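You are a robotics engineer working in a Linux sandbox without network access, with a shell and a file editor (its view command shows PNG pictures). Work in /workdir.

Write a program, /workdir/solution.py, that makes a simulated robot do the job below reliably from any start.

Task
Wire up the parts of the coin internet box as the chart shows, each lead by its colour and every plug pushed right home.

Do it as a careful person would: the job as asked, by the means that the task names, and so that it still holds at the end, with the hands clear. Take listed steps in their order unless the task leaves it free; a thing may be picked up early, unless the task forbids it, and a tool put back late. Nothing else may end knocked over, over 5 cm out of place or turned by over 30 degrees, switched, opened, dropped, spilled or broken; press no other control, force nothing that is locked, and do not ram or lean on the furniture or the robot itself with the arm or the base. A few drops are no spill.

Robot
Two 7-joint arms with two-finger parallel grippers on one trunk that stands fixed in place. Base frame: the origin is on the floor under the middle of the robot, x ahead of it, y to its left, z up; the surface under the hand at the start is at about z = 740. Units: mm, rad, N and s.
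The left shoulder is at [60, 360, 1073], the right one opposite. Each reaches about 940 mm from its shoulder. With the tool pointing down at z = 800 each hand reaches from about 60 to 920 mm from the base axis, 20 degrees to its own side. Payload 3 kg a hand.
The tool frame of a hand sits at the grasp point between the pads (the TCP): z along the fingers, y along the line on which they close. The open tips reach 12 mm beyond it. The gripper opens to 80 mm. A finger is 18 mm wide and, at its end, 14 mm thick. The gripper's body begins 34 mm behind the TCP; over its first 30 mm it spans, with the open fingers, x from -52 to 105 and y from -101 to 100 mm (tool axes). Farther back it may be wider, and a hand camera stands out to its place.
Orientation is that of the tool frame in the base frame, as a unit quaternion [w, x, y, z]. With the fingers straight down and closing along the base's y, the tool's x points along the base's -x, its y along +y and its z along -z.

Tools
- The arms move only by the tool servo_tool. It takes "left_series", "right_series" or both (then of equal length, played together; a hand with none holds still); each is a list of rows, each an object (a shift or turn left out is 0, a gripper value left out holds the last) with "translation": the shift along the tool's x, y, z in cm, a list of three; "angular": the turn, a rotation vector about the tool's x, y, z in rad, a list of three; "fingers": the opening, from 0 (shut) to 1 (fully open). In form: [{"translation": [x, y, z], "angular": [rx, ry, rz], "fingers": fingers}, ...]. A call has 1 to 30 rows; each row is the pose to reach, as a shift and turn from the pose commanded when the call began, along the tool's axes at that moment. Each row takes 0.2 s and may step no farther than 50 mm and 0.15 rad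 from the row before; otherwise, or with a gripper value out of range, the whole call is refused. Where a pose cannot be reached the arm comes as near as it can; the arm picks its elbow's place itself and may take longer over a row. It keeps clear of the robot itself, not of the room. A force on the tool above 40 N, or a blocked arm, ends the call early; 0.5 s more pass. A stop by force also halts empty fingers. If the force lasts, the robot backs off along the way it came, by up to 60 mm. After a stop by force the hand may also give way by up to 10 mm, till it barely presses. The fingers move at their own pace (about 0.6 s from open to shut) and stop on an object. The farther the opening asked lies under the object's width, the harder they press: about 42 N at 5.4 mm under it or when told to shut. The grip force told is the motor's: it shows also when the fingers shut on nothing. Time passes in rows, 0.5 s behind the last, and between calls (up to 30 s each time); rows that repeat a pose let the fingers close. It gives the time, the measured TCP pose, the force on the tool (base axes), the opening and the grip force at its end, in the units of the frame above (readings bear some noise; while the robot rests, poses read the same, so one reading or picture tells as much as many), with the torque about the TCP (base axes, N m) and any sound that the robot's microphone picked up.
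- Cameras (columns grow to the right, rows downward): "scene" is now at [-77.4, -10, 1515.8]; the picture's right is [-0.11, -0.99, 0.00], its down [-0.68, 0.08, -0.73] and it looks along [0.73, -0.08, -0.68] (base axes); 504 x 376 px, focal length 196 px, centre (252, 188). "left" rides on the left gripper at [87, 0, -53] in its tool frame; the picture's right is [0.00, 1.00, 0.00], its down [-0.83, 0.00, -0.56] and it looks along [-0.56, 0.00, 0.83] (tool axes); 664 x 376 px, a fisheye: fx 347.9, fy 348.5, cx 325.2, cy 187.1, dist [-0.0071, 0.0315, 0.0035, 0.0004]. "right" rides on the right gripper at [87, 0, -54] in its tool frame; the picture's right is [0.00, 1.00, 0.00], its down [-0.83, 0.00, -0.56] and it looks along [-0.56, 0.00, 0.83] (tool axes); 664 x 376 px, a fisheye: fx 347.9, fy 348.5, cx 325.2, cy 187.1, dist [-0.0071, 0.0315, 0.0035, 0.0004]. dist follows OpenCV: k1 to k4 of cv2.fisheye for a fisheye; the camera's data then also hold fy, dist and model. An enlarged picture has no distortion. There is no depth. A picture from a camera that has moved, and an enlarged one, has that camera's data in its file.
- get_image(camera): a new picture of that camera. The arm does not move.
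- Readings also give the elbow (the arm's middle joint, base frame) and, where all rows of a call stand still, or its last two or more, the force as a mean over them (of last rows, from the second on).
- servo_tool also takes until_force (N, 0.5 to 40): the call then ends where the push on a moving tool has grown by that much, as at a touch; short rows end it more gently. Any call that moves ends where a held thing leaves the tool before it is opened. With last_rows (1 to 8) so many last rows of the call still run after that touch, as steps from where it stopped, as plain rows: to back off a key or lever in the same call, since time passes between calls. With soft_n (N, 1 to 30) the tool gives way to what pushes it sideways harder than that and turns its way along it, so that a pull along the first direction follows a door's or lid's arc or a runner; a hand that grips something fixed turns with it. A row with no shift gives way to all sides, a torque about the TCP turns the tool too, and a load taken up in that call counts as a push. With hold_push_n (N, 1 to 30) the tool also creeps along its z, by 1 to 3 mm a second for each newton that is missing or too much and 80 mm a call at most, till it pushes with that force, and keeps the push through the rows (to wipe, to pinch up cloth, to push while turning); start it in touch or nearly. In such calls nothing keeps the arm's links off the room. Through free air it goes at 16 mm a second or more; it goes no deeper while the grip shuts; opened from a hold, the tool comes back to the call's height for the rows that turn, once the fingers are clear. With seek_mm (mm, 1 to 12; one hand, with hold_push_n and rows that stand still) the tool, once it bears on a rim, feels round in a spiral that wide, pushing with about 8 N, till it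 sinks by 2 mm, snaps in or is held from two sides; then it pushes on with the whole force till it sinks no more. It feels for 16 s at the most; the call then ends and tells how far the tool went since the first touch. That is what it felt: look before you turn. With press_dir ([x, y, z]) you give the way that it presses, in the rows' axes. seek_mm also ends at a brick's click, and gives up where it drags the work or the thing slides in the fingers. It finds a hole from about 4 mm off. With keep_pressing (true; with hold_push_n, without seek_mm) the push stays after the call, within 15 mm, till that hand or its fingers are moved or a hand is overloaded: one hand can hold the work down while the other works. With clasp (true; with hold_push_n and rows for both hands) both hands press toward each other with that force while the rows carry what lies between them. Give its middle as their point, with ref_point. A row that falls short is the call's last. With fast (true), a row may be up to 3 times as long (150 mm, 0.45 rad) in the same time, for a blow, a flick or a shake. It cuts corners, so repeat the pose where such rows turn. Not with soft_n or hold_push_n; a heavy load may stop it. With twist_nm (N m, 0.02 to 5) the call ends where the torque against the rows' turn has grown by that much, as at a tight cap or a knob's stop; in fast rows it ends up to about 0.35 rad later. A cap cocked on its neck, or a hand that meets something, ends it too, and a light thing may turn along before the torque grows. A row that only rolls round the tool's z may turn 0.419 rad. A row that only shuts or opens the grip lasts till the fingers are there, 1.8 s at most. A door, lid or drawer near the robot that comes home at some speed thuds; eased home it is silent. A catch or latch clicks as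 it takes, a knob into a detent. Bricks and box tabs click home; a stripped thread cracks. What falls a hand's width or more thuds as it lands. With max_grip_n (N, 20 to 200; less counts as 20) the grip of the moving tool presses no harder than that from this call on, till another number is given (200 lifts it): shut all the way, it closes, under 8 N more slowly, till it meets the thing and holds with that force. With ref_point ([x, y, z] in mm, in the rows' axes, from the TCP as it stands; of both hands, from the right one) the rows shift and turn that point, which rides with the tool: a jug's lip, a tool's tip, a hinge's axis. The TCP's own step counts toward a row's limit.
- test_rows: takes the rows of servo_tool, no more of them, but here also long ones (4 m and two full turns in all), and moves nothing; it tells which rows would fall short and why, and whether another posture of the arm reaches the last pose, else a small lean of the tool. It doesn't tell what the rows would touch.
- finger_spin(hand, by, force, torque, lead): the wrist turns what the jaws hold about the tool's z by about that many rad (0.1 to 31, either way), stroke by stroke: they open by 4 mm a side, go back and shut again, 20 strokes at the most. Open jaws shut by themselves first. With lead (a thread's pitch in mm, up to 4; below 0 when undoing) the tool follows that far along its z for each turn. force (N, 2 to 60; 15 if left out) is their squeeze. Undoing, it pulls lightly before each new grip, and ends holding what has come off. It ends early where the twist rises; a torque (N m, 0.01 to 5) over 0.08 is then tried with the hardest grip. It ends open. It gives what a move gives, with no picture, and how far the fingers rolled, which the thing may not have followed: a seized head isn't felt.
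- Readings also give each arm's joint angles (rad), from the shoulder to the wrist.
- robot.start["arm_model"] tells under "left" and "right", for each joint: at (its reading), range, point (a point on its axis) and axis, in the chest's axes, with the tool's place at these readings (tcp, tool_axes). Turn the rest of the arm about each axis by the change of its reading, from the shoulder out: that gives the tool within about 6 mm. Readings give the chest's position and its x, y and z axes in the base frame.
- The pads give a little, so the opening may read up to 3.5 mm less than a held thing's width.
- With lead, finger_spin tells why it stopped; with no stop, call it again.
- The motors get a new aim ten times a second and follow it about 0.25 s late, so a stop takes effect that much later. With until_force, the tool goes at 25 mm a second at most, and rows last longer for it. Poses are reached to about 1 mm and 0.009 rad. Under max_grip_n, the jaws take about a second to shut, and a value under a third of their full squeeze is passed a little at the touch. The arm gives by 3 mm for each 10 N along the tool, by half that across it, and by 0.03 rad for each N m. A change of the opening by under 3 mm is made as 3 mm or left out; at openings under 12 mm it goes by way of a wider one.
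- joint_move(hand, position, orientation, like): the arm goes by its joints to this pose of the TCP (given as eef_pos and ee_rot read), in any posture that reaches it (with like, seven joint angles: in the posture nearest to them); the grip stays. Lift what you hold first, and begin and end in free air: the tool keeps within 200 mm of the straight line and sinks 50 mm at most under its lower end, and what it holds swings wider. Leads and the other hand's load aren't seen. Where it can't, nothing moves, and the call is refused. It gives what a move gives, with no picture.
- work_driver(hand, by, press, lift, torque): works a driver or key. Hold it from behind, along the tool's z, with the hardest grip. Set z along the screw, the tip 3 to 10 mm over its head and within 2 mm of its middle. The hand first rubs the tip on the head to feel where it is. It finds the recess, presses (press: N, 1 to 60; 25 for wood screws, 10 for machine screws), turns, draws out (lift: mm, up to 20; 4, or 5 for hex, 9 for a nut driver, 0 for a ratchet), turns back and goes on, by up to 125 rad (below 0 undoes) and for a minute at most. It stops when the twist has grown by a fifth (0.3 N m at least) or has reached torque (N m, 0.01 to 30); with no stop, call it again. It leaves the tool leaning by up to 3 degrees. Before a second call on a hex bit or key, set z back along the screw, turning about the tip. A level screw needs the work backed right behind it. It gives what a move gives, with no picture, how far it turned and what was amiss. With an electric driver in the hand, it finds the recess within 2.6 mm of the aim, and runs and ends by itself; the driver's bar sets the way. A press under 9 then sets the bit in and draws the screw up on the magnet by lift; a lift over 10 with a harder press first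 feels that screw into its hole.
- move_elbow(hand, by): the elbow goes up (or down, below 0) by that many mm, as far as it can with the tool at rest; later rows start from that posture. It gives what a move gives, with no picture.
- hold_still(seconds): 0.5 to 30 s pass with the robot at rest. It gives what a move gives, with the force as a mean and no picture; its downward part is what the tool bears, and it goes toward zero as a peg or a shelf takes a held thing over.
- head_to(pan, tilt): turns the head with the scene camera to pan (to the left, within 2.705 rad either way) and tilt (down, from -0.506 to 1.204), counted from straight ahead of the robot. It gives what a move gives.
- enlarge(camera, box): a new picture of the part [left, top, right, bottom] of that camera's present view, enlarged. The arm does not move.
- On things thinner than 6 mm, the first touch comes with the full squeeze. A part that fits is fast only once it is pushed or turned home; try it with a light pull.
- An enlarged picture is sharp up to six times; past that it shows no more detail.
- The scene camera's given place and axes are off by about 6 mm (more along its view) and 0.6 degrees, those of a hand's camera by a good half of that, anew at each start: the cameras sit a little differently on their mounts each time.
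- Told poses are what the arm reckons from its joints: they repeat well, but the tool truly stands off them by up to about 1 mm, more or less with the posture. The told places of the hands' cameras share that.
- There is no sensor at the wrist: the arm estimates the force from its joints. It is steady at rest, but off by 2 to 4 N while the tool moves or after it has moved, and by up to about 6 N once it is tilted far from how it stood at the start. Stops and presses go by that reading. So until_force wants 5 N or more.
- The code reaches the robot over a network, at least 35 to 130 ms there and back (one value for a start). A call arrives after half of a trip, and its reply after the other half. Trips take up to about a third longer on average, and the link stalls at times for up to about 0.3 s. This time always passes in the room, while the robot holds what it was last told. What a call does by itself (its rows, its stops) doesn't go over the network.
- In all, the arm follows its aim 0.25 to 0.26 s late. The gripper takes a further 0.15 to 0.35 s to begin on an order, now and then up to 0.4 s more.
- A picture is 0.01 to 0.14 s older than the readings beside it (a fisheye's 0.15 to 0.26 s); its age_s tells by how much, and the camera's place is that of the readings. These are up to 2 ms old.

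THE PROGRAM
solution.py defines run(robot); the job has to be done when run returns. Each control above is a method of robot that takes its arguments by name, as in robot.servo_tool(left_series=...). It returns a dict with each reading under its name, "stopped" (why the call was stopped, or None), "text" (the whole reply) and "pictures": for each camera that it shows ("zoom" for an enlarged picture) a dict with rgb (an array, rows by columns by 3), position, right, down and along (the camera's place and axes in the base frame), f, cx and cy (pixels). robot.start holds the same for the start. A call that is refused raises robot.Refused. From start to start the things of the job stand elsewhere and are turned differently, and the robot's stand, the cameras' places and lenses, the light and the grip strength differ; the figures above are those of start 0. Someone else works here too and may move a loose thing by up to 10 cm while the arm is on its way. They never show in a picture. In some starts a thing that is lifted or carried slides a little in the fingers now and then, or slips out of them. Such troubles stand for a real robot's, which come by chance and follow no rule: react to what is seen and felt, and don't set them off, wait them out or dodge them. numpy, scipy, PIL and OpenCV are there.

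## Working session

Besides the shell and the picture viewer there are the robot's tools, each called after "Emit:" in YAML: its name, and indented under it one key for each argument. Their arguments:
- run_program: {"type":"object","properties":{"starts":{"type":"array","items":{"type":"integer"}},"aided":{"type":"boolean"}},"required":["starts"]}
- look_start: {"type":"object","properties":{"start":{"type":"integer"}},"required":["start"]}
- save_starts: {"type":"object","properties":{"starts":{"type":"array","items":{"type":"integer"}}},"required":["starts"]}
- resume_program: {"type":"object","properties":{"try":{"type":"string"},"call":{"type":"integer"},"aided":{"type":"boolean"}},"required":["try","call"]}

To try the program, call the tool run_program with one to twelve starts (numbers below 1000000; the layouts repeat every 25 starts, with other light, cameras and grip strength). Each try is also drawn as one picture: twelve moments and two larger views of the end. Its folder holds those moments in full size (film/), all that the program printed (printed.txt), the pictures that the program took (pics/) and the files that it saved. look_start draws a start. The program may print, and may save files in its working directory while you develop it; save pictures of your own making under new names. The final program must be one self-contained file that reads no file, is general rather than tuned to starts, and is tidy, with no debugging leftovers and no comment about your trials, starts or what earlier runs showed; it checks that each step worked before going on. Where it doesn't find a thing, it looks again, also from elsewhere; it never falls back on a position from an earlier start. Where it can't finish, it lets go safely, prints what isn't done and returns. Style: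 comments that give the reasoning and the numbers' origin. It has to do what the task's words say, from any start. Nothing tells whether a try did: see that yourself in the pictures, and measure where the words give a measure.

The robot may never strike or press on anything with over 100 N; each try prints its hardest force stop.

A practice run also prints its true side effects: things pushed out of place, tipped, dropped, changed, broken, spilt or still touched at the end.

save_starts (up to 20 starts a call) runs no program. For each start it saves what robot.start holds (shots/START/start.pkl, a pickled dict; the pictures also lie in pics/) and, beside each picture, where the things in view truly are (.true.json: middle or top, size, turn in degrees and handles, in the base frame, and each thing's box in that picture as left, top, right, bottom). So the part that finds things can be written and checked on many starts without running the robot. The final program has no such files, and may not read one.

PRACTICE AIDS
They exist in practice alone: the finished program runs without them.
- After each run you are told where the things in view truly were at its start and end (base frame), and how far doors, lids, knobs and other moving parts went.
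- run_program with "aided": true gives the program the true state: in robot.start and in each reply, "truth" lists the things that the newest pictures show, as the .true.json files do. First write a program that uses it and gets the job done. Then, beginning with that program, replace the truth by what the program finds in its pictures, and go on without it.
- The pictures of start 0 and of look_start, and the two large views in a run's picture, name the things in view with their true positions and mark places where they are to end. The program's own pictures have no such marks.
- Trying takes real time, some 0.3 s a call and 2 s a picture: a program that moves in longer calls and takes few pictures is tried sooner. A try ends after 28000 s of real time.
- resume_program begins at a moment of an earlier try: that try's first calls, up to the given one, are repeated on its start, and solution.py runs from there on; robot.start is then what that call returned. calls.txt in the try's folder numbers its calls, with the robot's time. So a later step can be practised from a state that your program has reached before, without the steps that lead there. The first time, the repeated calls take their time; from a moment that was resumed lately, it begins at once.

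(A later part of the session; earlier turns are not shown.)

```bash
cd /workdir; cat src/4_table.py src/5_plan.py
```

```text
# -------------------------------------------------------- looking at the table

MAP_CORNER = np.array([-700.0, -290.0])  # y and x of the first cell of the 1 mm cable maps
MAP_SHAPE = (300, 1200)
# Four overlapping pictures cover all that the leads can reach beside the board.
SURVEY = {"left": (310, 37), "right": (-237, -510)}
STRIDE = 6.0  # between the points of a traced cable


def survey_pose(hand, back=0.0):
    """The camera 480 over the table and looking almost straight down, or set back from there."""
    return camera_at((-190 - back, np.mean(SURVEY[hand]), 480 - back), -20 + back / 8)


def table_sheet(view, middle, size):
    """Drawn on the level of a lying plug's axis."""
    return Sheet(view, np.array([middle[0], middle[1], 6.0]), (0, 1, 0), (1, 0, 0), size, 0.5)


def overlook(arms):
    return [table_sheet(arms.look(hand, (-125, y, 6), 185), (-135, y), (364, 300))
            for hand in HANDS for y in SURVEY[hand]]


def find_table_edge(sheet):
    """The x at which the wood gives way to the grey floor."""
    x = sheet.points[:, 0, 0]
    red, _, blue = np.log(np.median(sheet.rgb, 1) + 8).T
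    warmth = red - blue
    floor = (warmth < np.median(warmth[(x > -130) & (x < -30)]) - 0.2) & (x < -130)
    floor = np.convolve(floor, np.ones(30), "full")[:len(x)] == 30  # 15 mm of it, more than any cable
    return x[floor].max() if floor.any() else x[0]


def cells(points):
    """Indices into a cable map."""
    index = np.round(np.asarray(points)[..., 1::-1] - MAP_CORNER).astype(int)
    return np.clip(index[..., 1], 0, MAP_SHAPE[0] - 1), np.clip(index[..., 0], 0, MAP_SHAPE[1] - 1)


def distances_to(mask):
    return cv2.distanceTransform((~mask).astype(np.uint8), cv2.DIST_L2, 3)


class Table:
    """What the hands see from their survey poses.

    plugs lie loose, half_in stand in a socket without having latched, and the
    open sockets are empty.  cables holds a map for each tint.
    """

    def __init__(self, arms, edge=None):
        self.arms = arms
        sheets = overlook(arms)
        self.edge = np.median([find_table_edge(sheet) for sheet in sheets]) if edge is None else edge
        layers = [Colours(sheet, self.edge) for sheet in sheets]
        self.eyes = [sheet.eye for sheet in sheets]
        self.half_in = self.check_sockets(layers)
        self.open = [socket for socket in SOCKETS if socket not in arms.seated and socket not in self.half_in]
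        found = [plug for colours in layers for plug in find_plugs(self.without_plugged(colours), self.open)]
        self.plugs = sort_out(found, self.open)
        if len(self.plugs) < len(self.open):  # look again, from another side
            arms.move({hand: [survey_pose(hand, back=110)] for hand in HANDS}, rest=True)
            for sheet in overlook(arms):
                found += find_plugs(self.without_plugged(Colours(sheet, self.edge)), self.open)
            self.plugs = sort_out(found, self.open)
        self.plugs = [plug for plug in self.plugs if plug.place[0] > self.edge + 8]  # the others hang
        self.cables = {name: np.zeros(MAP_SHAPE, bool) for name in layers[0].share}
        self.map_cables(layers)

    def check_sockets(self, layers):
        """Strikes off plugs that have been pulled loose; returns those that are still half in."""
        arms, half_in = self.arms, {}
        for socket in SOCKETS:
            if socket in arms.tried:
                gap = find_in_socket(min(layers, key=lambda c: abs(c.sheet.points[..., 1].mean() - socket.y)), socket)
                # From this far a gap is good to 1.5 mm, and a latch holds up to 2 mm out.  If
                # a plug still seems to stand out after it has latched thrice, the latch is right.
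                if gap is None or (gap > 3 and arms.latches[socket] < 3):
                    arms.seated.discard(socket)
                if gap is None:
                    arms.tried.discard(socket)
                elif socket not in arms.seated:
                    half_in[socket] = seated(socket, max(gap, 0))
        return half_in

    def without_plugged(self, colours):
        for plug in [*map(seated, self.arms.seated), *self.half_in.values()]:
            colours.hide(plug)
        return colours

    def map_cables(self, layers):
        for colours in layers:
            for plug in self.plugs:
                colours.hide(plug)
            for name, share in colours.share.items():
                # A cable is 8 pixels wide; the fringes of other colours are thinner.
                cable = cv2.morphologyEx((share > 0.5).astype(np.uint8), cv2.MORPH_OPEN, np.ones((4, 4))) > 0
                self.cables[name][cells(colours.sheet.points[cable])] = True
        self.gaps = {name: distances_to(cable) for name, cable in self.cables.items()}
        self.room = np.min(list(self.gaps.values()), 0)  # from every cell to the nearest cable

    def look_closer(self, hand, spot, plug):
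        """Maps the cables round spot anew, and measures the plug again if it lies there."""
        sheet = table_sheet(self.arms.look(hand, spot, 75), spot, (140, 140))
        colours = self.without_plugged(Colours(sheet, self.edge))
        if plug.match and np.linalg.norm((plug.place - spot)[:2]) < 40:
            again = fit_plug(colours, plug.colour, plug.kind, plug.place, [plug.heading])
            if again.match < 0.7 * plug.match or np.linalg.norm(again.place - plug.place) > 7:
                raise Setback(f"the {plug.colour} plug is no longer where it was")
            plug.place, plug.heading, plug.covered = again.place, again.heading, again.covered
        for cable in self.cables.values():
            cable[cells(sheet.points[sheet.seen])] = False
        self.map_cables([colours])

    def anchor(self, colour):
        """Where that lead's cable leaves its fixed end, or None while both ends are loose."""
        if colour == "grey":
            return GREY_OUTLET
        ends = [socket for socket in SOCKETS if socket.colour == colour and socket not in self.open]
        return np.array([HOME_X - HALF_BODY - RELIEF, ends[0].y, SOCKET_Z]) if ends else None

    def trace(self, colour, start, heading):
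        """Points along a cable, from start till it ends, leaves the table or is lost."""
        own = np.exp(-self.gaps[tint(colour)] / 2)
        worth = np.maximum(own, 0.45 * (self.room < 1))  # it may run on under another cable
        path, bends = [np.array(start[:2], float)], np.arange(-45, 46, 5)
        while len(path) * STRIDE < CABLE_LENGTH[colour] and path[-1][0] > self.edge + 3:
            ways = np.array([turn(heading + bend)[:2, 0] for bend in bends])
            ahead = path[-1] + ways[:, None] * np.arange(2, 18, 2)[:, None]
            scores = worth[cells(ahead)].mean(1) - (bends / 100) ** 2
            if scores.max() < 0.25 and len(path) > 2:  # the start may be hidden by its own plug
                break
            heading += bends[scores.argmax()]
            path.append(path[-1] + STRIDE * ways[scores.argmax()])
        while len(path) > 1 and own[cells(path[-1])] < 0.3:
            path.pop()

    def cable_of(self, plug):
        return self.trace(plug.colour, plug.place - turn(plug.heading)[:, 0] * (HALF_BODY + RELIEF), plug.heading + 180)

    def cable_to_missing(self, colour):
        """The cable that leads to an end that can't be seen, traced from the lead's other end."""
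        others, anchor = [plug for plug in self.plugs if plug.colour == colour], self.anchor(colour)
        if others:
            return self.cable_of(others[0])
        if anchor is None:
            return np.empty((0, 2))
        eye = min(self.eyes, key=lambda eye: abs(eye[1] - anchor[1]))
        start = anchor - (8, 0, 0)
        return self.trace(colour, eye + (start - eye) * (eye[2] - 6) / (eye[2] - start[2]), 180)

    def clutter(self, pose, opening):
        """How much of the hand's underside would come down on cables.

        A cable on the table is 4 high, and 8 where it crosses another.
        """
        points = hand_points(pose, opening)
        points = points[points[:, 2] < 9]
        over = points[self.room[cells(points)] < 2.5, 2]
        return min(0.03 * (9 - over).sum(), 2.0) + 3.0 * (over < 4.2).any()

    def caught(self, step):
        """The cost of other cables that lie between the jaws.

        The pads pass over one that lies flat, but would pinch one that is raised:
        one that runs over the plug, or hangs from a socket near by.
        """
        low = step.pose[:3] + tool_axes(step.pose) @ (PAD_EDGE * (np.sign(step.pose[4]), 1, 1))
        grid = np.stack(np.meshgrid(np.arange(-11, 12, 2), np.linspace(-0.5, 0.5, 21) * (step.opening + 4), 0), -1)
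        area = cells(grid.reshape(-1, 3) @ turn(step.pose[3]).T + step.pose[:3])
        cost = 0.0
        for name, gaps in self.gaps.items():
            if gaps[area].min() < 1 and (name != tint(step.plug.colour) or step.action == "plug in"):
                hangs = any(tint(socket.colour) == name and np.hypot(low[0], low[1] - socket.y) < 185
                            for socket in SOCKETS if socket not in self.open)
                cost += 12.0 if hangs or step.plug.covered > 0.04 else 4.0 if low[2] < 4.2 else 0.5
        return cost


# ------------------------------------------------------------------ planning

# pose and opening are those of the grip; goal is a socket, or the pose at which to let go.
Step = namedtuple("Step", "cost action plug hand pose opening goal")

MARGIN = 1.3  # least gap to anything fixed; the calibrated hand is good to under 1 mm
OPEN_X = -112.0  # from here outward the hand, 101 to each side, fits across any plug
CARRY = 62.0  # lift that takes a held plug over the seated ones, whose tops are at 50

# Side grips as (pitch, TCP behind the body's front, cost).  The hand leans so that it clears the
# boxes' faces, but beyond 33 its camera meets the table.  Only the steep grip clears the antenna.
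SIDE_GRIPS = ((25, 18.0, 0.0), (28, 21.0, 0.3), (31, 23.8, 0.6))
# Heights of the pads' lowest edge: deep for a firm hold, or just over a loose cable.
SIDE_HEIGHTS = ((2.8, 0.0), (4.8, 0.5))
# End-to-end pinches as (extra yaw, pitch, the pads' lowest edge short of the plug's axis, cost).
# The steeper ones reach nearer the boxes; the last turn the camera away over their tops.
PINCHES = ((0, 25, 3.5, 0.0), (0, 29, 3.5, 0.3), (0, 33, 3.5, 0.8), (0, 33, 5.0, 1.5), (0, 35, 6.0, 2.5),
           (180, -33, 4.0, 3.0), (180, -36, 5.5, 3.5))
PINCH_HEIGHT, PINCH_OPENING = 8.8, 64.0  # the pads pass over cables, and round a plug 52 long


def way_down(pose):
    """Waypoints to just over a grip, coming from the robot's side to stay off the boxes."""
    return [shifted(pose, x=-35, z=85), shifted(pose, x=-6, z=32), shifted(pose, z=15)]


def way_to_socket(pose, ready):
    """From a side grip on the table to the pose ready in front of a socket.

    The hand turns to face the boxes while it is still far enough out to do so.
    """
    over = np.r_[min(pose[0] - 6, OPEN_X - 8), pose[1], pose[2] + CARRY, pose[3:]]
    facing = np.r_[-95.0, ready[1], pose[2] + CARRY, ready[3:]]
    return [shifted(pose, z=15), shifted(pose, x=-6, z=32), over, facing, shifted(ready, x=-8, z=8), ready]


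def hold_of(plug, pose):
    """Where the middle of the plug is in the tool once the jaws have centred it."""
    return (plug.place - pose[:3]) @ tool_axes(pose) * (1, 0, 1)


def home_pose(step):
    return pose_with(hold_of(step.plug, step.pose), seated(step.goal).place, 0.0, step.pose[4])


def in_loop(colour, points):
    """Whether points lie under the loop that a short lead makes once both its ends are in."""
    ends = [socket.y for socket in SOCKETS if socket.colour == colour] + [GREY_OUTLET[1]] * (colour == "grey")
    width = abs(ends[0] - ends[1])
    # Two straight legs and a half circle, from behind the plugs' cones; 20 to spare.
    depth = 2 * HALF_BODY + RELIEF + (CABLE_LENGTH[colour] - (np.pi / 2 - 1) * width) / 2
    return (np.abs(points[..., 1] - np.mean(ends)) < width / 2 + 20) & (points[..., 0] > -depth - 20)


def cheapest(steps, is_possible):
    return next(filter(is_possible, sorted(steps, key=lambda step: step.cost)), None)


class Planner:
    """Chooses the next step for one look at the table.

    Costs are in no unit: 1 is a slight drawback, and 10 a likely failure.
    """

    def __init__(self, table, history):
        self.table, self.arms, self.history = table, table.arms, history

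    def fits(self, pose, opening, but=None):
        plugs = [plug for plug in (*self.table.plugs, *self.table.half_in.values()) if plug is not but]
        return all(self.arms.clearance(at, opening, plugs) >= MARGIN for at in (pose, *way_down(pose)[1:]))

    def priced(self, step):
        """Adds the cost of cables in the way, and of earlier tries that left the plug where it is."""
        tries = sum(2.0 + 4.0 * (past.hand == step.hand and np.abs(past.pose - step.pose).max() < 2.5)
                    for past in self.history
                    if past.action == step.action and np.linalg.norm(past.plug.place - step.plug.place) < 12)
        cables = self.table.caught(step) + self.table.clutter(step.pose, step.opening) * (step.action != "tug")
        return step._replace(cost=step.cost + tries + cables)

    def socket_for(self, plug):
        """A lead's left plug goes to its left socket, so that the cable doesn't cross itself."""
        def alike(things):
            return [thing for thing in things if (thing.colour, thing.kind) == (plug.colour, plug.kind)]

        sockets, twins = alike(self.table.open), [twin for twin in alike(self.table.plugs) if twin is not plug]
        if twins:
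            return sockets[0] if plug.place[1] > twins[0].place[1] else sockets[-1]
        return min(sockets, key=lambda socket: abs(socket.y - plug.place[1]))

    def side_grips(self, plug, socket, hands):
        """Ways to take a plug by its sides, camera behind it, that also work at its socket."""
        for hand, askew, (pitch, back, lean_cost), (height, height_cost) in itertools.product(
                hands, (0, 12, -12, 24, -24), SIDE_GRIPS, SIDE_HEIGHTS):
            # The jaws square up a plug that lies askew, about the middle of the pads' touch.
            yaw = wrist_yaw(hand, plug.heading + askew)
            touch = plug.place + turn(plug.heading)[:, 0] * (HALF_BODY - back + 3)
            pose = pose_with(PAD_EDGE, (0, 0, height), yaw, pitch)
            pose[:2] = (touch - 3 * turn(yaw)[:, 0])[:2]
            step = Step(lean_cost + height_cost + (askew / 17) ** 2, "plug in", plug, hand, pose, None, socket)
            strain = self.arms.strain(hand, pose) + self.arms.strain(hand, home_pose(step))
            if np.isfinite(strain) and self.arms.clearance(home_pose(step), plug.kind.width + 8) >= MARGIN:
                for room, room_cost in ((16, 0.0), (8, 0.6)):
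                    opening = plug.kind.width + room + 30 * abs(np.sin(np.radians(askew)))
                    yield step._replace(cost=step.cost + room_cost + strain, opening=opening)

    def plug_in(self, plug, hands=HANDS):
        """The best way to plug it in straight from where it lies, or None."""
        steps = map(self.priced, self.side_grips(plug, self.socket_for(plug), hands))
        return cheapest(steps, lambda step: self.fits(step.pose, step.opening))

    def out_of_reach(self, plug, socket):
        """Whether the boxes or the arms' range forbid a side grip, other leads aside."""
        return not any(self.arms.clearance(step.pose, step.opening) >= MARGIN
                       for step in self.side_grips(plug, socket, HANDS))

    def press(self, socket, hands=HANDS):
        """The best way to take hold of a plug that stands in its socket, or None."""
        plug, steps = self.table.half_in[socket], []
        for hand, (pitch, back, cost) in itertools.product(hands, SIDE_GRIPS):
            pose = pose_with(PAD_EDGE, (0, socket.y, SOCKET_Z - 3.2), 0.0, pitch)
            pose[0] = plug.place[0] + HALF_BODY - back
            step = Step(cost + self.arms.strain(hand, pose), "press", plug, hand, pose, plug.kind.width + 12, socket)
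            if np.isfinite(step.cost) and self.arms.clearance(home_pose(step), step.opening) >= MARGIN:
                steps.append(step._replace(cost=step.cost + 3 * sum(past.goal is socket for past in self.history)))
        return cheapest(steps, lambda step: self.fits(step.pose, step.opening))

    def spot_costs(self, plug, spots):
        """How bad each spot is for that plug to lie on: it should be bare, in the open and well on the table."""
        table = self.table
        around = np.array([(a, b, 0) for a in (-14, 0, 14) for b in (-24, -8, 8, 24)])
        others = np.min([gaps for name, gaps in table.gaps.items() if name != tint(plug.colour)], 0)
        costs = (np.clip(8 - others[cells(spots[:, None] + around)], 0, 8).mean(1)
                 + np.clip(table.edge + 60 - spots[:, 0], 0, None) / 15
                 + np.clip(spots[:, 0] - OPEN_X + 8, 0, None) / 15)
        for other in table.plugs:
            if other is not plug:
                costs += np.clip(65 - np.linalg.norm(spots - other.place, axis=1), 0, None) / 8
        for colour in set(CABLE_LENGTH) - {plug.colour, "yellow"}:
            if not any(socket.colour == colour for socket in table.open):
                costs += 3.0 * in_loop(colour, spots)
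        return costs

    def too_far(self, colour, spots, length):
        """Whether that much cable is too short to reach from the lead's fixed end to each spot."""
        anchor = self.table.anchor(colour)
        return np.zeros(len(spots), bool) if anchor is None else np.linalg.norm(spots - anchor, axis=1) > length - 25

    def pinches(self, plug, hands):
        """Ways to take a plug end to end: the hand then lies along the boxes."""
        for hand, side, askew, (flip, pitch, short, cost) in itertools.product(
                hands, (90, -90), (0, 7, -7, 14, -14), PINCHES):
            lean = plug.heading + side
            edge = (*(plug.place - short * turn(lean)[:, 0])[:2], PINCH_HEIGHT)
            pose = pose_with(PAD_EDGE * (np.sign(pitch), 1, 1), edge, wrist_yaw(hand, lean + askew + flip), pitch)
            cost += (askew / 10) ** 2 + self.arms.strain(hand, pose) + (wrapped(lean) / 90) ** 2
            if np.isfinite(cost) and self.arms.clearance(pose, PINCH_OPENING) >= MARGIN:
                yield Step(cost, "fetch", plug, hand, pose, PINCH_OPENING, None)

    def with_resting_place(self, step):
        """A pinch with the best pose to put its plug down at, or None.

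        That is a good spot near by from which a side grip works.  The plug is turned
        somewhat toward the boxes, because its cable turns it back when it is let go.
        """
        plug, socket = step.plug, self.socket_for(step.plug)
        heading = np.sign(plug.heading) * max(min(abs(plug.heading), 68), abs(plug.heading) - 55)
        toward = np.clip(socket.y - plug.place[1], -400, 400)
        spots = np.array([(x, y, plug.place[2]) for x in np.arange(OPEN_X, self.table.edge + 35, -8)
                          for y in plug.place[1] + np.arange(min(toward, 0) - 80, max(toward, 0) + 81, 10)])
        distances = np.linalg.norm(spots - plug.place, axis=1)
        costs = self.spot_costs(plug, spots) + distances / 60
        backs = spots - (HALF_BODY + RELIEF) * turn(heading)[:, 0]
        costs[(distances < 25) | self.too_far(plug.colour, backs, CABLE_LENGTH[plug.colour])] = np.inf
        swing = heading - plug.heading
        for index in np.argsort(costs)[:150]:
            goal = np.r_[spots[index] + turn(swing) @ (step.pose[:3] - plug.place), step.pose[3] + swing, step.pose[4]]
            cost = costs[index] / 2 + self.arms.strain(step.hand, goal)
            settled = Plug(plug.colour, plug.kind, spots[index], heading + np.sign(heading) * 15)
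            if np.isfinite(cost) and self.fits(goal, step.opening, plug) and not self.out_of_reach(settled, socket):
                return step._replace(cost=step.cost + cost, goal=goal)
        return None

    def first_with_goal(self, grips, with_goal):
        """The cheapest of the grips that fits and has somewhere to go, or None."""
        grips = sorted(map(self.priced, grips), key=lambda step: step.cost)
        grips = itertools.islice((step for step in grips if self.fits(step.pose, step.opening)), 6)
        return next(filter(None, map(with_goal, grips)), None)

    def fetch(self, plug, hands=HANDS):
        """The best way to carry it out into the open, or None."""
        return self.first_with_goal(self.pinches(plug, hands), self.with_resting_place)

    def cable_grips(self, plug, cable, hands):
        """Ways to take a cable that lies on the table, fingers upright; goal tells how far along it is."""
        for index, hand, flip, askew in itertools.product(range(3, min(len(cable) - 2, 30)), hands, (0, 180), (0, 25, -25)):
            along = cable[index - 2] - cable[index + 2]
            yaw = wrist_yaw(hand, np.degrees(np.arctan2(along[1], along[0])) + flip + askew)
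            pose = np.r_[cable[index], PAD_EDGE[2] + MARGIN + 0.1, yaw, 0.0]
            cost = index * STRIDE / 50 + (askew / 25) ** 2 + self.arms.strain(hand, pose)
            if np.isfinite(cost) and pose[0] > self.table.edge + 12 and self.table.gaps[tint(plug.colour)][cells(pose)] < 1:
                yield Step(cost, "tug", plug, hand, pose, 24.0, index * STRIDE)

    def with_tug_goal(self, step, cable, unseen):
        """A cable grip with the best pose to draw it to, or None.  unseen: cable beyond the traced part.

        The plug trails the hand by the cable between them, on the line from where it was.
        """
        plug, along = step.plug, step.goal
        goals = np.array([(x, y, 6.0) for x in np.arange(-50, self.table.edge + 25, -10)
                          for y in step.pose[1] + np.arange(-240, 241, 15)])
        ways = goals - (*cable[0], 6.0)
        lengths = np.linalg.norm(ways, axis=1) + 1e-9
        spots = goals - ways * ((along + unseen + HALF_BODY + RELIEF) / lengths)[:, None]
        costs = self.spot_costs(plug, spots) + np.linalg.norm(goals - step.pose[:3], axis=1) / 120
        costs[(lengths < along + 40) | self.too_far(plug.colour, goals, CABLE_LENGTH[plug.colour] - along - unseen)] = np.inf
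        run = cable[int(along / STRIDE) + 2] - cable[int(along / STRIDE) - 2]
        for index in np.argsort(costs)[:150]:
            swing = wrapped(np.degrees(np.arctan2(ways[index, 1], ways[index, 0]) - np.arctan2(run[1], run[0])))
            goal = np.r_[goals[index, :2], step.pose[2] + 3, step.pose[3] + np.clip(swing, -50, 50), 0.0]
            cost = costs[index] / 2 + self.arms.strain(step.hand, goal)
            if np.isfinite(cost) and self.fits(goal, step.opening, plug):
                return step._replace(cost=step.cost + cost, goal=goal)
        return None

    def tug(self, plug, hands=HANDS):
        """The best way to draw it into the open by its cable, or None.  A plug that wasn't seen has no match."""
        if plug.match:
            cable, unseen = self.table.cable_of(plug), 0.0
        else:
            cable = self.table.cable_to_missing(plug.colour)[::-1]
            unseen = np.clip(CABLE_LENGTH[plug.colour] - len(cable) * STRIDE, 10, 120)
        return self.first_with_goal(self.cable_grips(plug, cable, hands),
                                    lambda step: self.with_tug_goal(step, cable, unseen))

    def missing_plugs(self):
        """A stand-in, where its cable was last seen, for each plug that should lie loose and wasn't found."""
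        for colour in CABLE_LENGTH:
            sockets = [socket for socket in self.table.open if socket.colour == colour]
            if len(sockets) > sum(plug.colour == colour for plug in self.table.plugs):
                cable = self.table.cable_to_missing(colour)
                if len(cable):
                    yield Plug(colour, sockets[0].kind, (*cable[-1], 6.0), 0.0)

    def burying(self, step):
        """The cost of the plugs that this one's cable would come to lie over."""
        plug, table = step.plug, self.table
        if plug.colour == "yellow":  # its long loop covers the most, so it goes last
            return 7.0
        others = np.array([other.place for other in table.plugs if other.colour != plug.colour]).reshape(-1, 3)
        if table.anchor(plug.colour) is not None:
            return 4.0 * in_loop(plug.colour, others).sum() - 1
        far_ends = [other.place for other in table.plugs if other.colour == plug.colour and other is not plug]
        corners = np.array([(-38, step.goal.y, 6), (-100, step.goal.y, 6), *far_ends])
        cable = np.vstack([np.linspace(a, b, 30) for a, b in zip(corners, corners[1:])])
        return 2.5 * sum(np.linalg.norm(cable - other, axis=1).min() < 28 for other in others)

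    def choose(self):
        """The best step of all, or None."""
        table = self.table
        options = [(0, self.press(socket)) for socket in table.half_in]
        # A plug that hangs over the edge comes first.  One that is hidden may yet be uncovered.
        options += [(0 if plug.place[0] < table.edge + 12 else 16, self.tug(plug)) for plug in self.missing_plugs()]
        for plug in table.plugs:
            step, later = self.plug_in(plug), 8 * plug.covered
            if step:
                # Of a lead's two ends, the one that has farther to go is first: that leaves the other slack.
                options.append((10 + later + self.burying(step) - abs(step.goal.y - plug.place[1]) / 150, step))
            if step is None or step.cost > 5:
                # Plugs by the boxes are brought out before anything is plugged in over them.
                later += 0 if step is None and self.out_of_reach(plug, self.socket_for(plug)) else 16
                step = self.fetch(plug)
                options.append((later, step))
                if step is None or step.cost > 7:
                    options.append((later + 3, self.tug(plug)))
        ranked = [(rank + step.cost, step) for rank, step in options if step]
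        return min(ranked, key=lambda pair: pair[0])[1] if ranked else None

    def revise(self, step):
        """The same kind of step by the same hand, planned again on what a closer look showed."""
        if step.action == "press":
            return step
        again = {"plug in": self.plug_in, "fetch": self.fetch, "tug": self.tug}[step.action](step.plug, [step.hand])
        if again is None or (again.cost > step.cost + 6 and not self.was_tried(step)):
            raise Setback(f"from near by, the {step.plug.colour} lead can't be gripped as planned")
        return again

    def was_tried(self, step):
        return any(np.linalg.norm(past.plug.place - step.plug.place) < 12 for past in self.history)
```

```bash
cd /workdir; cat src/6_work.py src/9_dev.py; cat build.sh
```

```text
# ---------------------------------------------------------------- the steps

PUSHES = (18.0, 28.0, 36.0)  # N; a latch takes 5 to 25, and the robot stops at 40
UNDER = 16.0  # a plug held this far under its socket leaves the socket in view
HIGH = 215.0  # from this height on, the whole hand is over the tallest box
MOST_STEPS = 50


def other(hand):
    return HANDS[1 - HANDS.index(hand)]


def parked(arms, hand):
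    """High up before its own shoulder, out of the other arm's way."""
    return np.r_[-230.0, arms.shoulder(hand)[1] + 70 * SIDE[hand], 400.0, 0.0, -20.0]


def come_closer(arms, table, step):
    """Parks the other hand and looks at the grip from near by, as steeply as the arm's reach allows."""
    hand, spot = step.hand, np.r_[step.pose[:2], 6.0]
    views = [camera_facing(spot, 300, pitch, above=14) for pitch in (-12, -4, 4, 12, 20)]
    views = [np.r_[min(view[0], -70), view[1], max(view[2], HIGH), view[3:]] for view in views]
    view = min(views, key=lambda view: arms.strain(hand, view))
    arms.move({other(hand): [parked(arms, other(hand))]})
    arms.move({hand: [view]}, rest=True)
    if step.action != "press":
        table.look_closer(hand, spot, step.plug)


def check_reach(arms, step):
    goal = home_pose(step) if isinstance(step.goal, Socket) else step.goal
    if not arms.can_follow(step.hand, [way_down(step.pose)[0], step.pose, shifted(goal, x=-30, z=20), goal]):
        raise Setback(f"the {step.plug.colour} lead is out of the {step.hand} arm's reach")


def take(arms, step, force):
    """Comes down round the plug or cable, feeling its way, and shuts.  Returns the opening."""
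    hand, above = step.hand, way_down(step.pose)
    arms.move({hand: [np.r_[min(above[0][0], OPEN_X - 25), above[0][1], HIGH, above[0][3:]], *above]}, step.opening)
    # The pads should end a little over the table; on a cable they go down till they feel it.
    arms.feel(hand, shifted(step.pose, z=-0.6 * (step.action == "tug")), TOUCH, 2.0)
    if arms.tool(hand)[0][2] > step.pose[2] + 2.5:
        raise Setback(f"the fingers landed on something by the {step.plug.colour} lead")
    return arms.grip(hand, 0, force)


def put_down(arms, hand, pose, opening):
    """Lowers what the hand holds till it touches the table, and lets go."""
    arms.feel(hand, shifted(pose, z=0.5), TOUCH, 2.0)
    arms.grip(hand, opening)


def relocate(arms, step):
    """Fetches a plug or tugs its cable.  A light grip is enough for both."""
    hand, width = step.hand, take(arms, step, 20)
    # A pinch reads 27 on the body and up to 52 on tip and cone; a cable reads about 3.
    if not (width > 20 if step.action == "fetch" else 1 < width < 6):
        raise Setback(f"the grip on the {step.plug.colour} lead reads {width:.1f} mm")
    lift = 26  # over other plugs, and no more: the cable drags whatever lies on it
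    way = [shifted(step.pose, x=-3, z=12), shifted(step.pose, x=-12, z=lift)]
    if step.pose[0] > -53:  # straight out first, since turning takes room
        way.append(np.r_[-65.0, way[-1][1:]])
    arms.move({hand: [*way, shifted(step.goal, z=lift), shifted(step.goal, z=9)]}, until_force=SNAG)
    put_down(arms, hand, step.goal, step.opening)


def push_home(arms, hand, home, kind, seek):
    """Pushes the held plug into the socket before it; returns whether the latch was heard.

    The latch starts to bear 4 mm before home and clicks 2 mm before it, so there is
    one more push after the click.  A plug may sit some mm off along the fingers, so
    every push ends by force, not at a place.
    """
    def clicked():
        return "snap" in str(arms.reading.get("heard"))

    def short_of_home():
        return home[0] - arms.tool(hand)[0][0]

    def push(force):
        # At 3.3 N a mm; the hand itself never gets more than 4 mm past home.
        arms.feel(hand, np.r_[home[0] + 4 + force / 3.3, line], force, 0.7)
        return clicked()

    line = home[1:]
    arms.feel(hand, shifted(home, x=4), 9.0, 1.5)
    latched = clicked() or push(PUSHES[0])
    if not latched and seek and short_of_home() > kind.tip - 3:  # on the rim: the arm feels round for the hole
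        forward = arms.tool(hand)[1][0]
        arms.servo({hand: [arms.pose(hand)] * 5}, hold_push_n=14, seek_mm=5, press_dir=forward.tolist())
        latched, line = clicked(), arms.pose(hand)[1:]
    for force in PUSHES[1:]:
        latched = latched or (short_of_home() < kind.tip + 2 and push(force))
    if latched:
        push(PUSHES[0])
    # Take the push off before the jaws open, or the hand would spring into the box.
    arms.servo({hand: [np.r_[arms.tool(hand)[0][0] - 0.5, line]] * 2})
    return latched


def aim_at(arms, hand, plug, socket, hold):
    """The home pose, corrected by one picture that shows both the held plug and its socket."""
    place, axes = arms.tool(hand)
    view = arms.look(hand, seated(socket).place - (20, 0, 7), 26)
    rise = find_top_edge(view, Plug(plug.colour, plug.kind, place + axes @ hold, 0.0), socket)
    hole = find_socket(view, socket, (3, 3))
    target = seated(socket).place - (0, 0, rise)
    if hole is not None:
        target += hole - (0, socket.y, SOCKET_Z)
    return pose_with(hold, target, 0.0, arms.pose(hand)[4])


def plug_in(arms, step):
    """Takes a plug from the table, or one that is half in, and pushes it home."""
    hand, plug, socket = step.hand, step.plug, step.goal
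    width = take(arms, step, 200)
    if abs(width + 0.8 - plug.kind.width) > 1.3:  # the pads give 0.8
        arms.tried.discard(socket)
        raise Setback(f"the grip on the {plug.colour} plug reads {width:.1f} mm")
    hold = hold_of(plug, arms.pose(hand))
    home = pose_with(hold, seated(socket).place, 0.0, step.pose[4])
    ready = shifted(home, x=-plug.kind.tip - 8, z=-UNDER)
    latched = step.action == "press" and push_home(arms, hand, home, plug.kind, seek=False)
    for attempt in range(0 if latched else 2):
        if attempt == 0 and step.action == "plug in":
            arms.move({hand: way_to_socket(arms.pose(hand), ready)}, rest=True, until_force=SNAG)
        else:
            draw_out(arms, hand, ready)
            arms.move({hand: [ready]}, rest=True, until_force=SNAG)
        if abs(arms.opening(hand) - width) > 1:
            raise Setback(f"the {plug.colour} plug slipped")
        home = aim_at(arms, hand, plug, socket, hold)
        arms.move({hand: [np.r_[ready[0], home[1:]]]})
        arms.tried.add(socket)
        latched = push_home(arms, hand, home, plug.kind, seek=attempt > 0)
        if latched:
            break
    if not latched:
        draw_out(arms, hand, ready)
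        raise Setback(f"the {plug.colour} plug did not latch in {socket.name}")
    arms.seated.add(socket)
    arms.latches[socket] += 1
    arms.grip(hand, plug.kind.width + 10)
    arms.move({hand: [shifted(arms.pose(hand), x=-3, z=14), shifted(arms.pose(hand), x=-15, z=35)]},
              but=socket, until_force=SNAG)


def draw_out(arms, hand, ready):
    """Draws the held plug straight back from its socket."""
    arms.feel(hand, np.r_[ready[0], arms.pose(hand)[1:]], 35.0, 2.0)
    arms.arrived(hand)


def let_go(arms, step):
    """After a setback: lays whatever the hand still holds back where it came from, and opens it."""
    hand, pose = step.hand, arms.pose(step.hand)
    if arms.reading[f"{hand}_gripper_force"] < 5:
        return
    rest = step.pose
    if step.action == "press":  # it came from the socket; it goes on the table before it
        rest = np.r_[OPEN_X, rest[1], rest[2] - SOCKET_Z + 6.5, rest[3:]]
    try:
        if arms.opening(hand) > 1 and np.linalg.norm((pose - step.pose)[:3]) > 6:
            level = rest[2] + (26 if step.action in ("fetch", "tug") else CARRY)
            out = np.r_[min(pose[0], -95 if abs(pose[3]) < 30 else OPEN_X - 8), pose[1], level, pose[3:]]
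            over = np.r_[min(rest[0] - 6, OPEN_X - 8), rest[1], level, rest[3:]]
            if np.linalg.norm((pose - rest)[:2]) < 15:
                out = over = pose
            arms.move({hand: [out, over, *way_down(rest)[1:]]}, until_force=SNAG + 6)
            put_down(arms, hand, rest, step.opening)
    finally:
        arms.grip(hand, step.opening)


def rise(arms, hand):
    """Takes an empty hand up out of the leads, feeling for any that it has hooked."""
    for back, aside in ((10, 0), (0, 0), (25, 30), (25, -30), (60, 0)):
        pose = arms.pose(hand)
        if pose[2] > HIGH - 5:
            return
        try:
            if pose[2] < 75:
                arms.move({hand: [shifted(pose, x=-back / 3, z=14), np.r_[pose[0] - back, pose[1] + aside, 80, pose[3:]]]},
                          until_force=SNAG)
            pose = arms.pose(hand)
            # Wide open, the fingers can't carry a plug off between them.
            top = np.r_[min(pose[0] - back, OPEN_X - 25), pose[1] + aside, 150, pose[3:]]
            arms.move({hand: [top]}, FULL_OPENING, until_force=SNAG)
            arms.move({hand: [np.r_[top[:2], HIGH, top[3:]]]})
            return
        except Setback as setback:
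            print("Setback:", setback)
            pose = arms.pose(hand)
            if pose[2] > 90 and arms.clearance(shifted(pose, z=-30), arms.opening(hand)) > 5:
                arms.feel(hand, shifted(pose, z=-30), SNAG, 4.0)  # slackens what is hooked
    raise Setback(f"the {hand} hand can't get clear")


def stand_over_table(arms, postures):
    """Brings both hands to their survey poses, undoing any twist that the arms have taken on."""
    for hand in HANDS:
        rise(arms, hand)
    try:
        arms.move({hand: [survey_pose(hand)] for hand in HANDS}, FULL_OPENING, rest=True)
        twisted = [hand for hand in postures if np.abs(arms.joints(hand) - postures[hand]).max() > 1.0]
    except Setback:
        twisted = list(postures)
    for hand in twisted:
        arms.take_posture(hand, survey_pose(hand), postures[hand])
    if twisted:
        arms.move({hand: [survey_pose(hand)] for hand in HANDS}, rest=True)


def wire_up(arms):
    arms.move({hand: [survey_pose(hand)] for hand in HANDS}, rest=True)
    postures, history, edge, idle = {hand: arms.joints(hand) for hand in HANDS}, [], None, 0
    while len(history) < MOST_STEPS and idle < 3:
        table = Table(arms, edge)
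        if len(arms.seated) == len(SOCKETS):
            return
        planner, edge = Planner(table, history), table.edge
        step = planner.choose()
        if step is None:
            idle += 1
        else:
            try:
                come_closer(arms, table, step)
                step = planner.revise(step)
                check_reach(arms, step)
                (plug_in if isinstance(step.goal, Socket) else relocate)(arms, step)
            except (Setback, arms.robot.Refused) as setback:
                print("Setback:", setback)
                with contextlib.suppress(Setback):
                    let_go(arms, step)
            history.append(step)
        stand_over_table(arms, postures)


def run(robot):
    arms = Arms(robot)
    try:
        calibrate(arms)
        wire_up(arms)
    except (Setback, robot.Refused) as setback:
        print("Stopped:", setback)
    undone = [socket.name for socket in SOCKETS if socket not in arms.seated]
    print("Not plugged in: " + ", ".join(undone) if undone else "All nine plugs are home.")


# ---- dev wrapper (not in the final file)
import pickle as _pk, time as _t, traceback as _tb
_LOG = open('log.txt', 'w'); _echo = print; _PICS = []; _T0 = _t.time()
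def print(*a): _echo(f'[{_N[0]}]', *a, file=_LOG, flush=True)
_N = [0]; _TRUTH = [None]; _ARMS = [None]
class _Proxy:
    def __init__(s, r): s._r = r; s.start = r.start; s.Refused = r.Refused
    def __getattr__(s, name):
        f = getattr(s._r, name)
        def g(**k):
            r = f(**k); _N[0] += 1
            if 'truth' in r and name == 'enlarge': _TRUTH[0] = r['truth']
            if 'short' in r['text'] and name != 'test_rows': print('   text:', r['text'][:300].replace('\n', ' '))
            if name == 'test_rows':
                if 'short' in r['text']: print('   test:', r['text'][:230])
            elif name != 'enlarge':
                h = [x[:-7] for x in k if x.endswith('_series')] or [k.get('hand', 'left')]
                o = {a: b for a, b in k.items() if not a.endswith('_series') and a != 'press_dir'}
                n = len(k.get(h[0] + '_series', []))
                a = _ARMS[0]; p = (np.array(r[h[0] + '_eef_pos']) - a.origin) @ turn(a.yaw)
                print('   .', name[:5], h[0][0] * len(h), n, o or '', p.round(1).tolist(), 'F', r[h[0] + '_contact_force'], 'o', r[h[0] + '_opening'], r.get('heard') or '', (r['stopped'] or '').replace('the force on the tool', 'F').replace('changed by as much as was asked', 'asked').split(';')[0][11:80], 't', r['clock'], 'J', np.round(r[h[0] + '_joint angles'][4:], 1).tolist())
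            return r
        return g
_ai = Arms.__init__
def _init(s, r): _ai(s, r); _ARMS[0] = s
Arms.__init__ = _init
_look = Arms.look
def _look2(s, hand, target, span):
    v = _look(s, hand, target, span)
    p = {k: v.picture[k] for k in ('f', 'cx', 'cy')}
    _PICS.append(dict(n=_N[0], hand=hand, target=np.array(target, float), span=span, pic=p, jpg=None, eye=v.eye, axes=v.axes, tool=s.tool(hand), opening=s.opening(hand), origin=s.origin.copy(), yaw=s.yaw, seated=[k.name for k in s.seated], truth=_TRUTH[0], mount=s.mount[hand].copy()))
    return v
Arms.look = _look2
_ti = Table.__init__
def _ti2(s, *a, **k):
    _ti(s, *a, **k)
    print('TABLE', ' '.join(f"{p.colour[0]}{'U' if p.kind == USB else ''}({p.place[0]:.0f},{p.place[1]:.0f}|{p.heading:.0f}|{p.match:.1f})" for p in sorted(s.plugs, key=lambda p: (p.colour, p.place[1]))), 'MISSING' * (len(s.plugs) < len(s.open)), '|', ' '.join(_G)); _G.clear()
Table.__init__ = _ti2
_cal = calibrate
def calibrate(arms):
    _cal(arms); print('CAL', arms.origin.round(1), round(arms.yaw, 2), arms.mount['left'].round(1), arms.mount['right'].round(1))
_run = run
_rev = Planner.revise
def _show(tag, s):
    print(tag, s.action, s.plug.colour, s.hand, s.plug.place[:2].round().tolist(), round(s.plug.heading), 'pose', s.pose.round().tolist(), 'o', round(s.opening), 'c', round(s.cost, 1), s.goal.name if isinstance(s.goal, Socket) else s.goal.round().tolist())
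def _rev2(p, s):
    try: s = _rev(p, s)
    except Setback: _show('PLANNED', s); raise
    _show('STEP', s); return s
Planner.revise = _rev2
_aim = aim_at
def aim_at(arms, hand, plug, socket, hold):
    h = _aim(arms, hand, plug, socket, hold); n = pose_with(hold, seated(socket).place, 0.0, h[4])
    print('hole', (h - n)[1:3].round(1), 'home', h[0].round(1), 'hold', hold.round(1)); return h
_fis = find_in_socket; _G = []
def find_in_socket(c, s):
    g = _fis(c, s); _G.append(f'{s.colour[0]}{s.y}:{g}'); return g
def run(robot):
    try: _run(_Proxy(robot))
    except BaseException:
        print(_tb.format_exc()); _echo('CRASH', _tb.format_exc()[-200:])
    finally:
        print('real', round(_t.time() - _T0)); _pk.dump(_PICS, open('log.pkl', 'wb'))
#!/bin/bash
# build.sh dev | final
cd /workdir
if [ "$1" = final ]; then cat src/[1-8]_*.py > solution.py; else cat src/[1-9]_*.py > solution.py; fi
python3 -c "import ast;ast.parse(open('solution.py').read())" && wc -l solution.py
```

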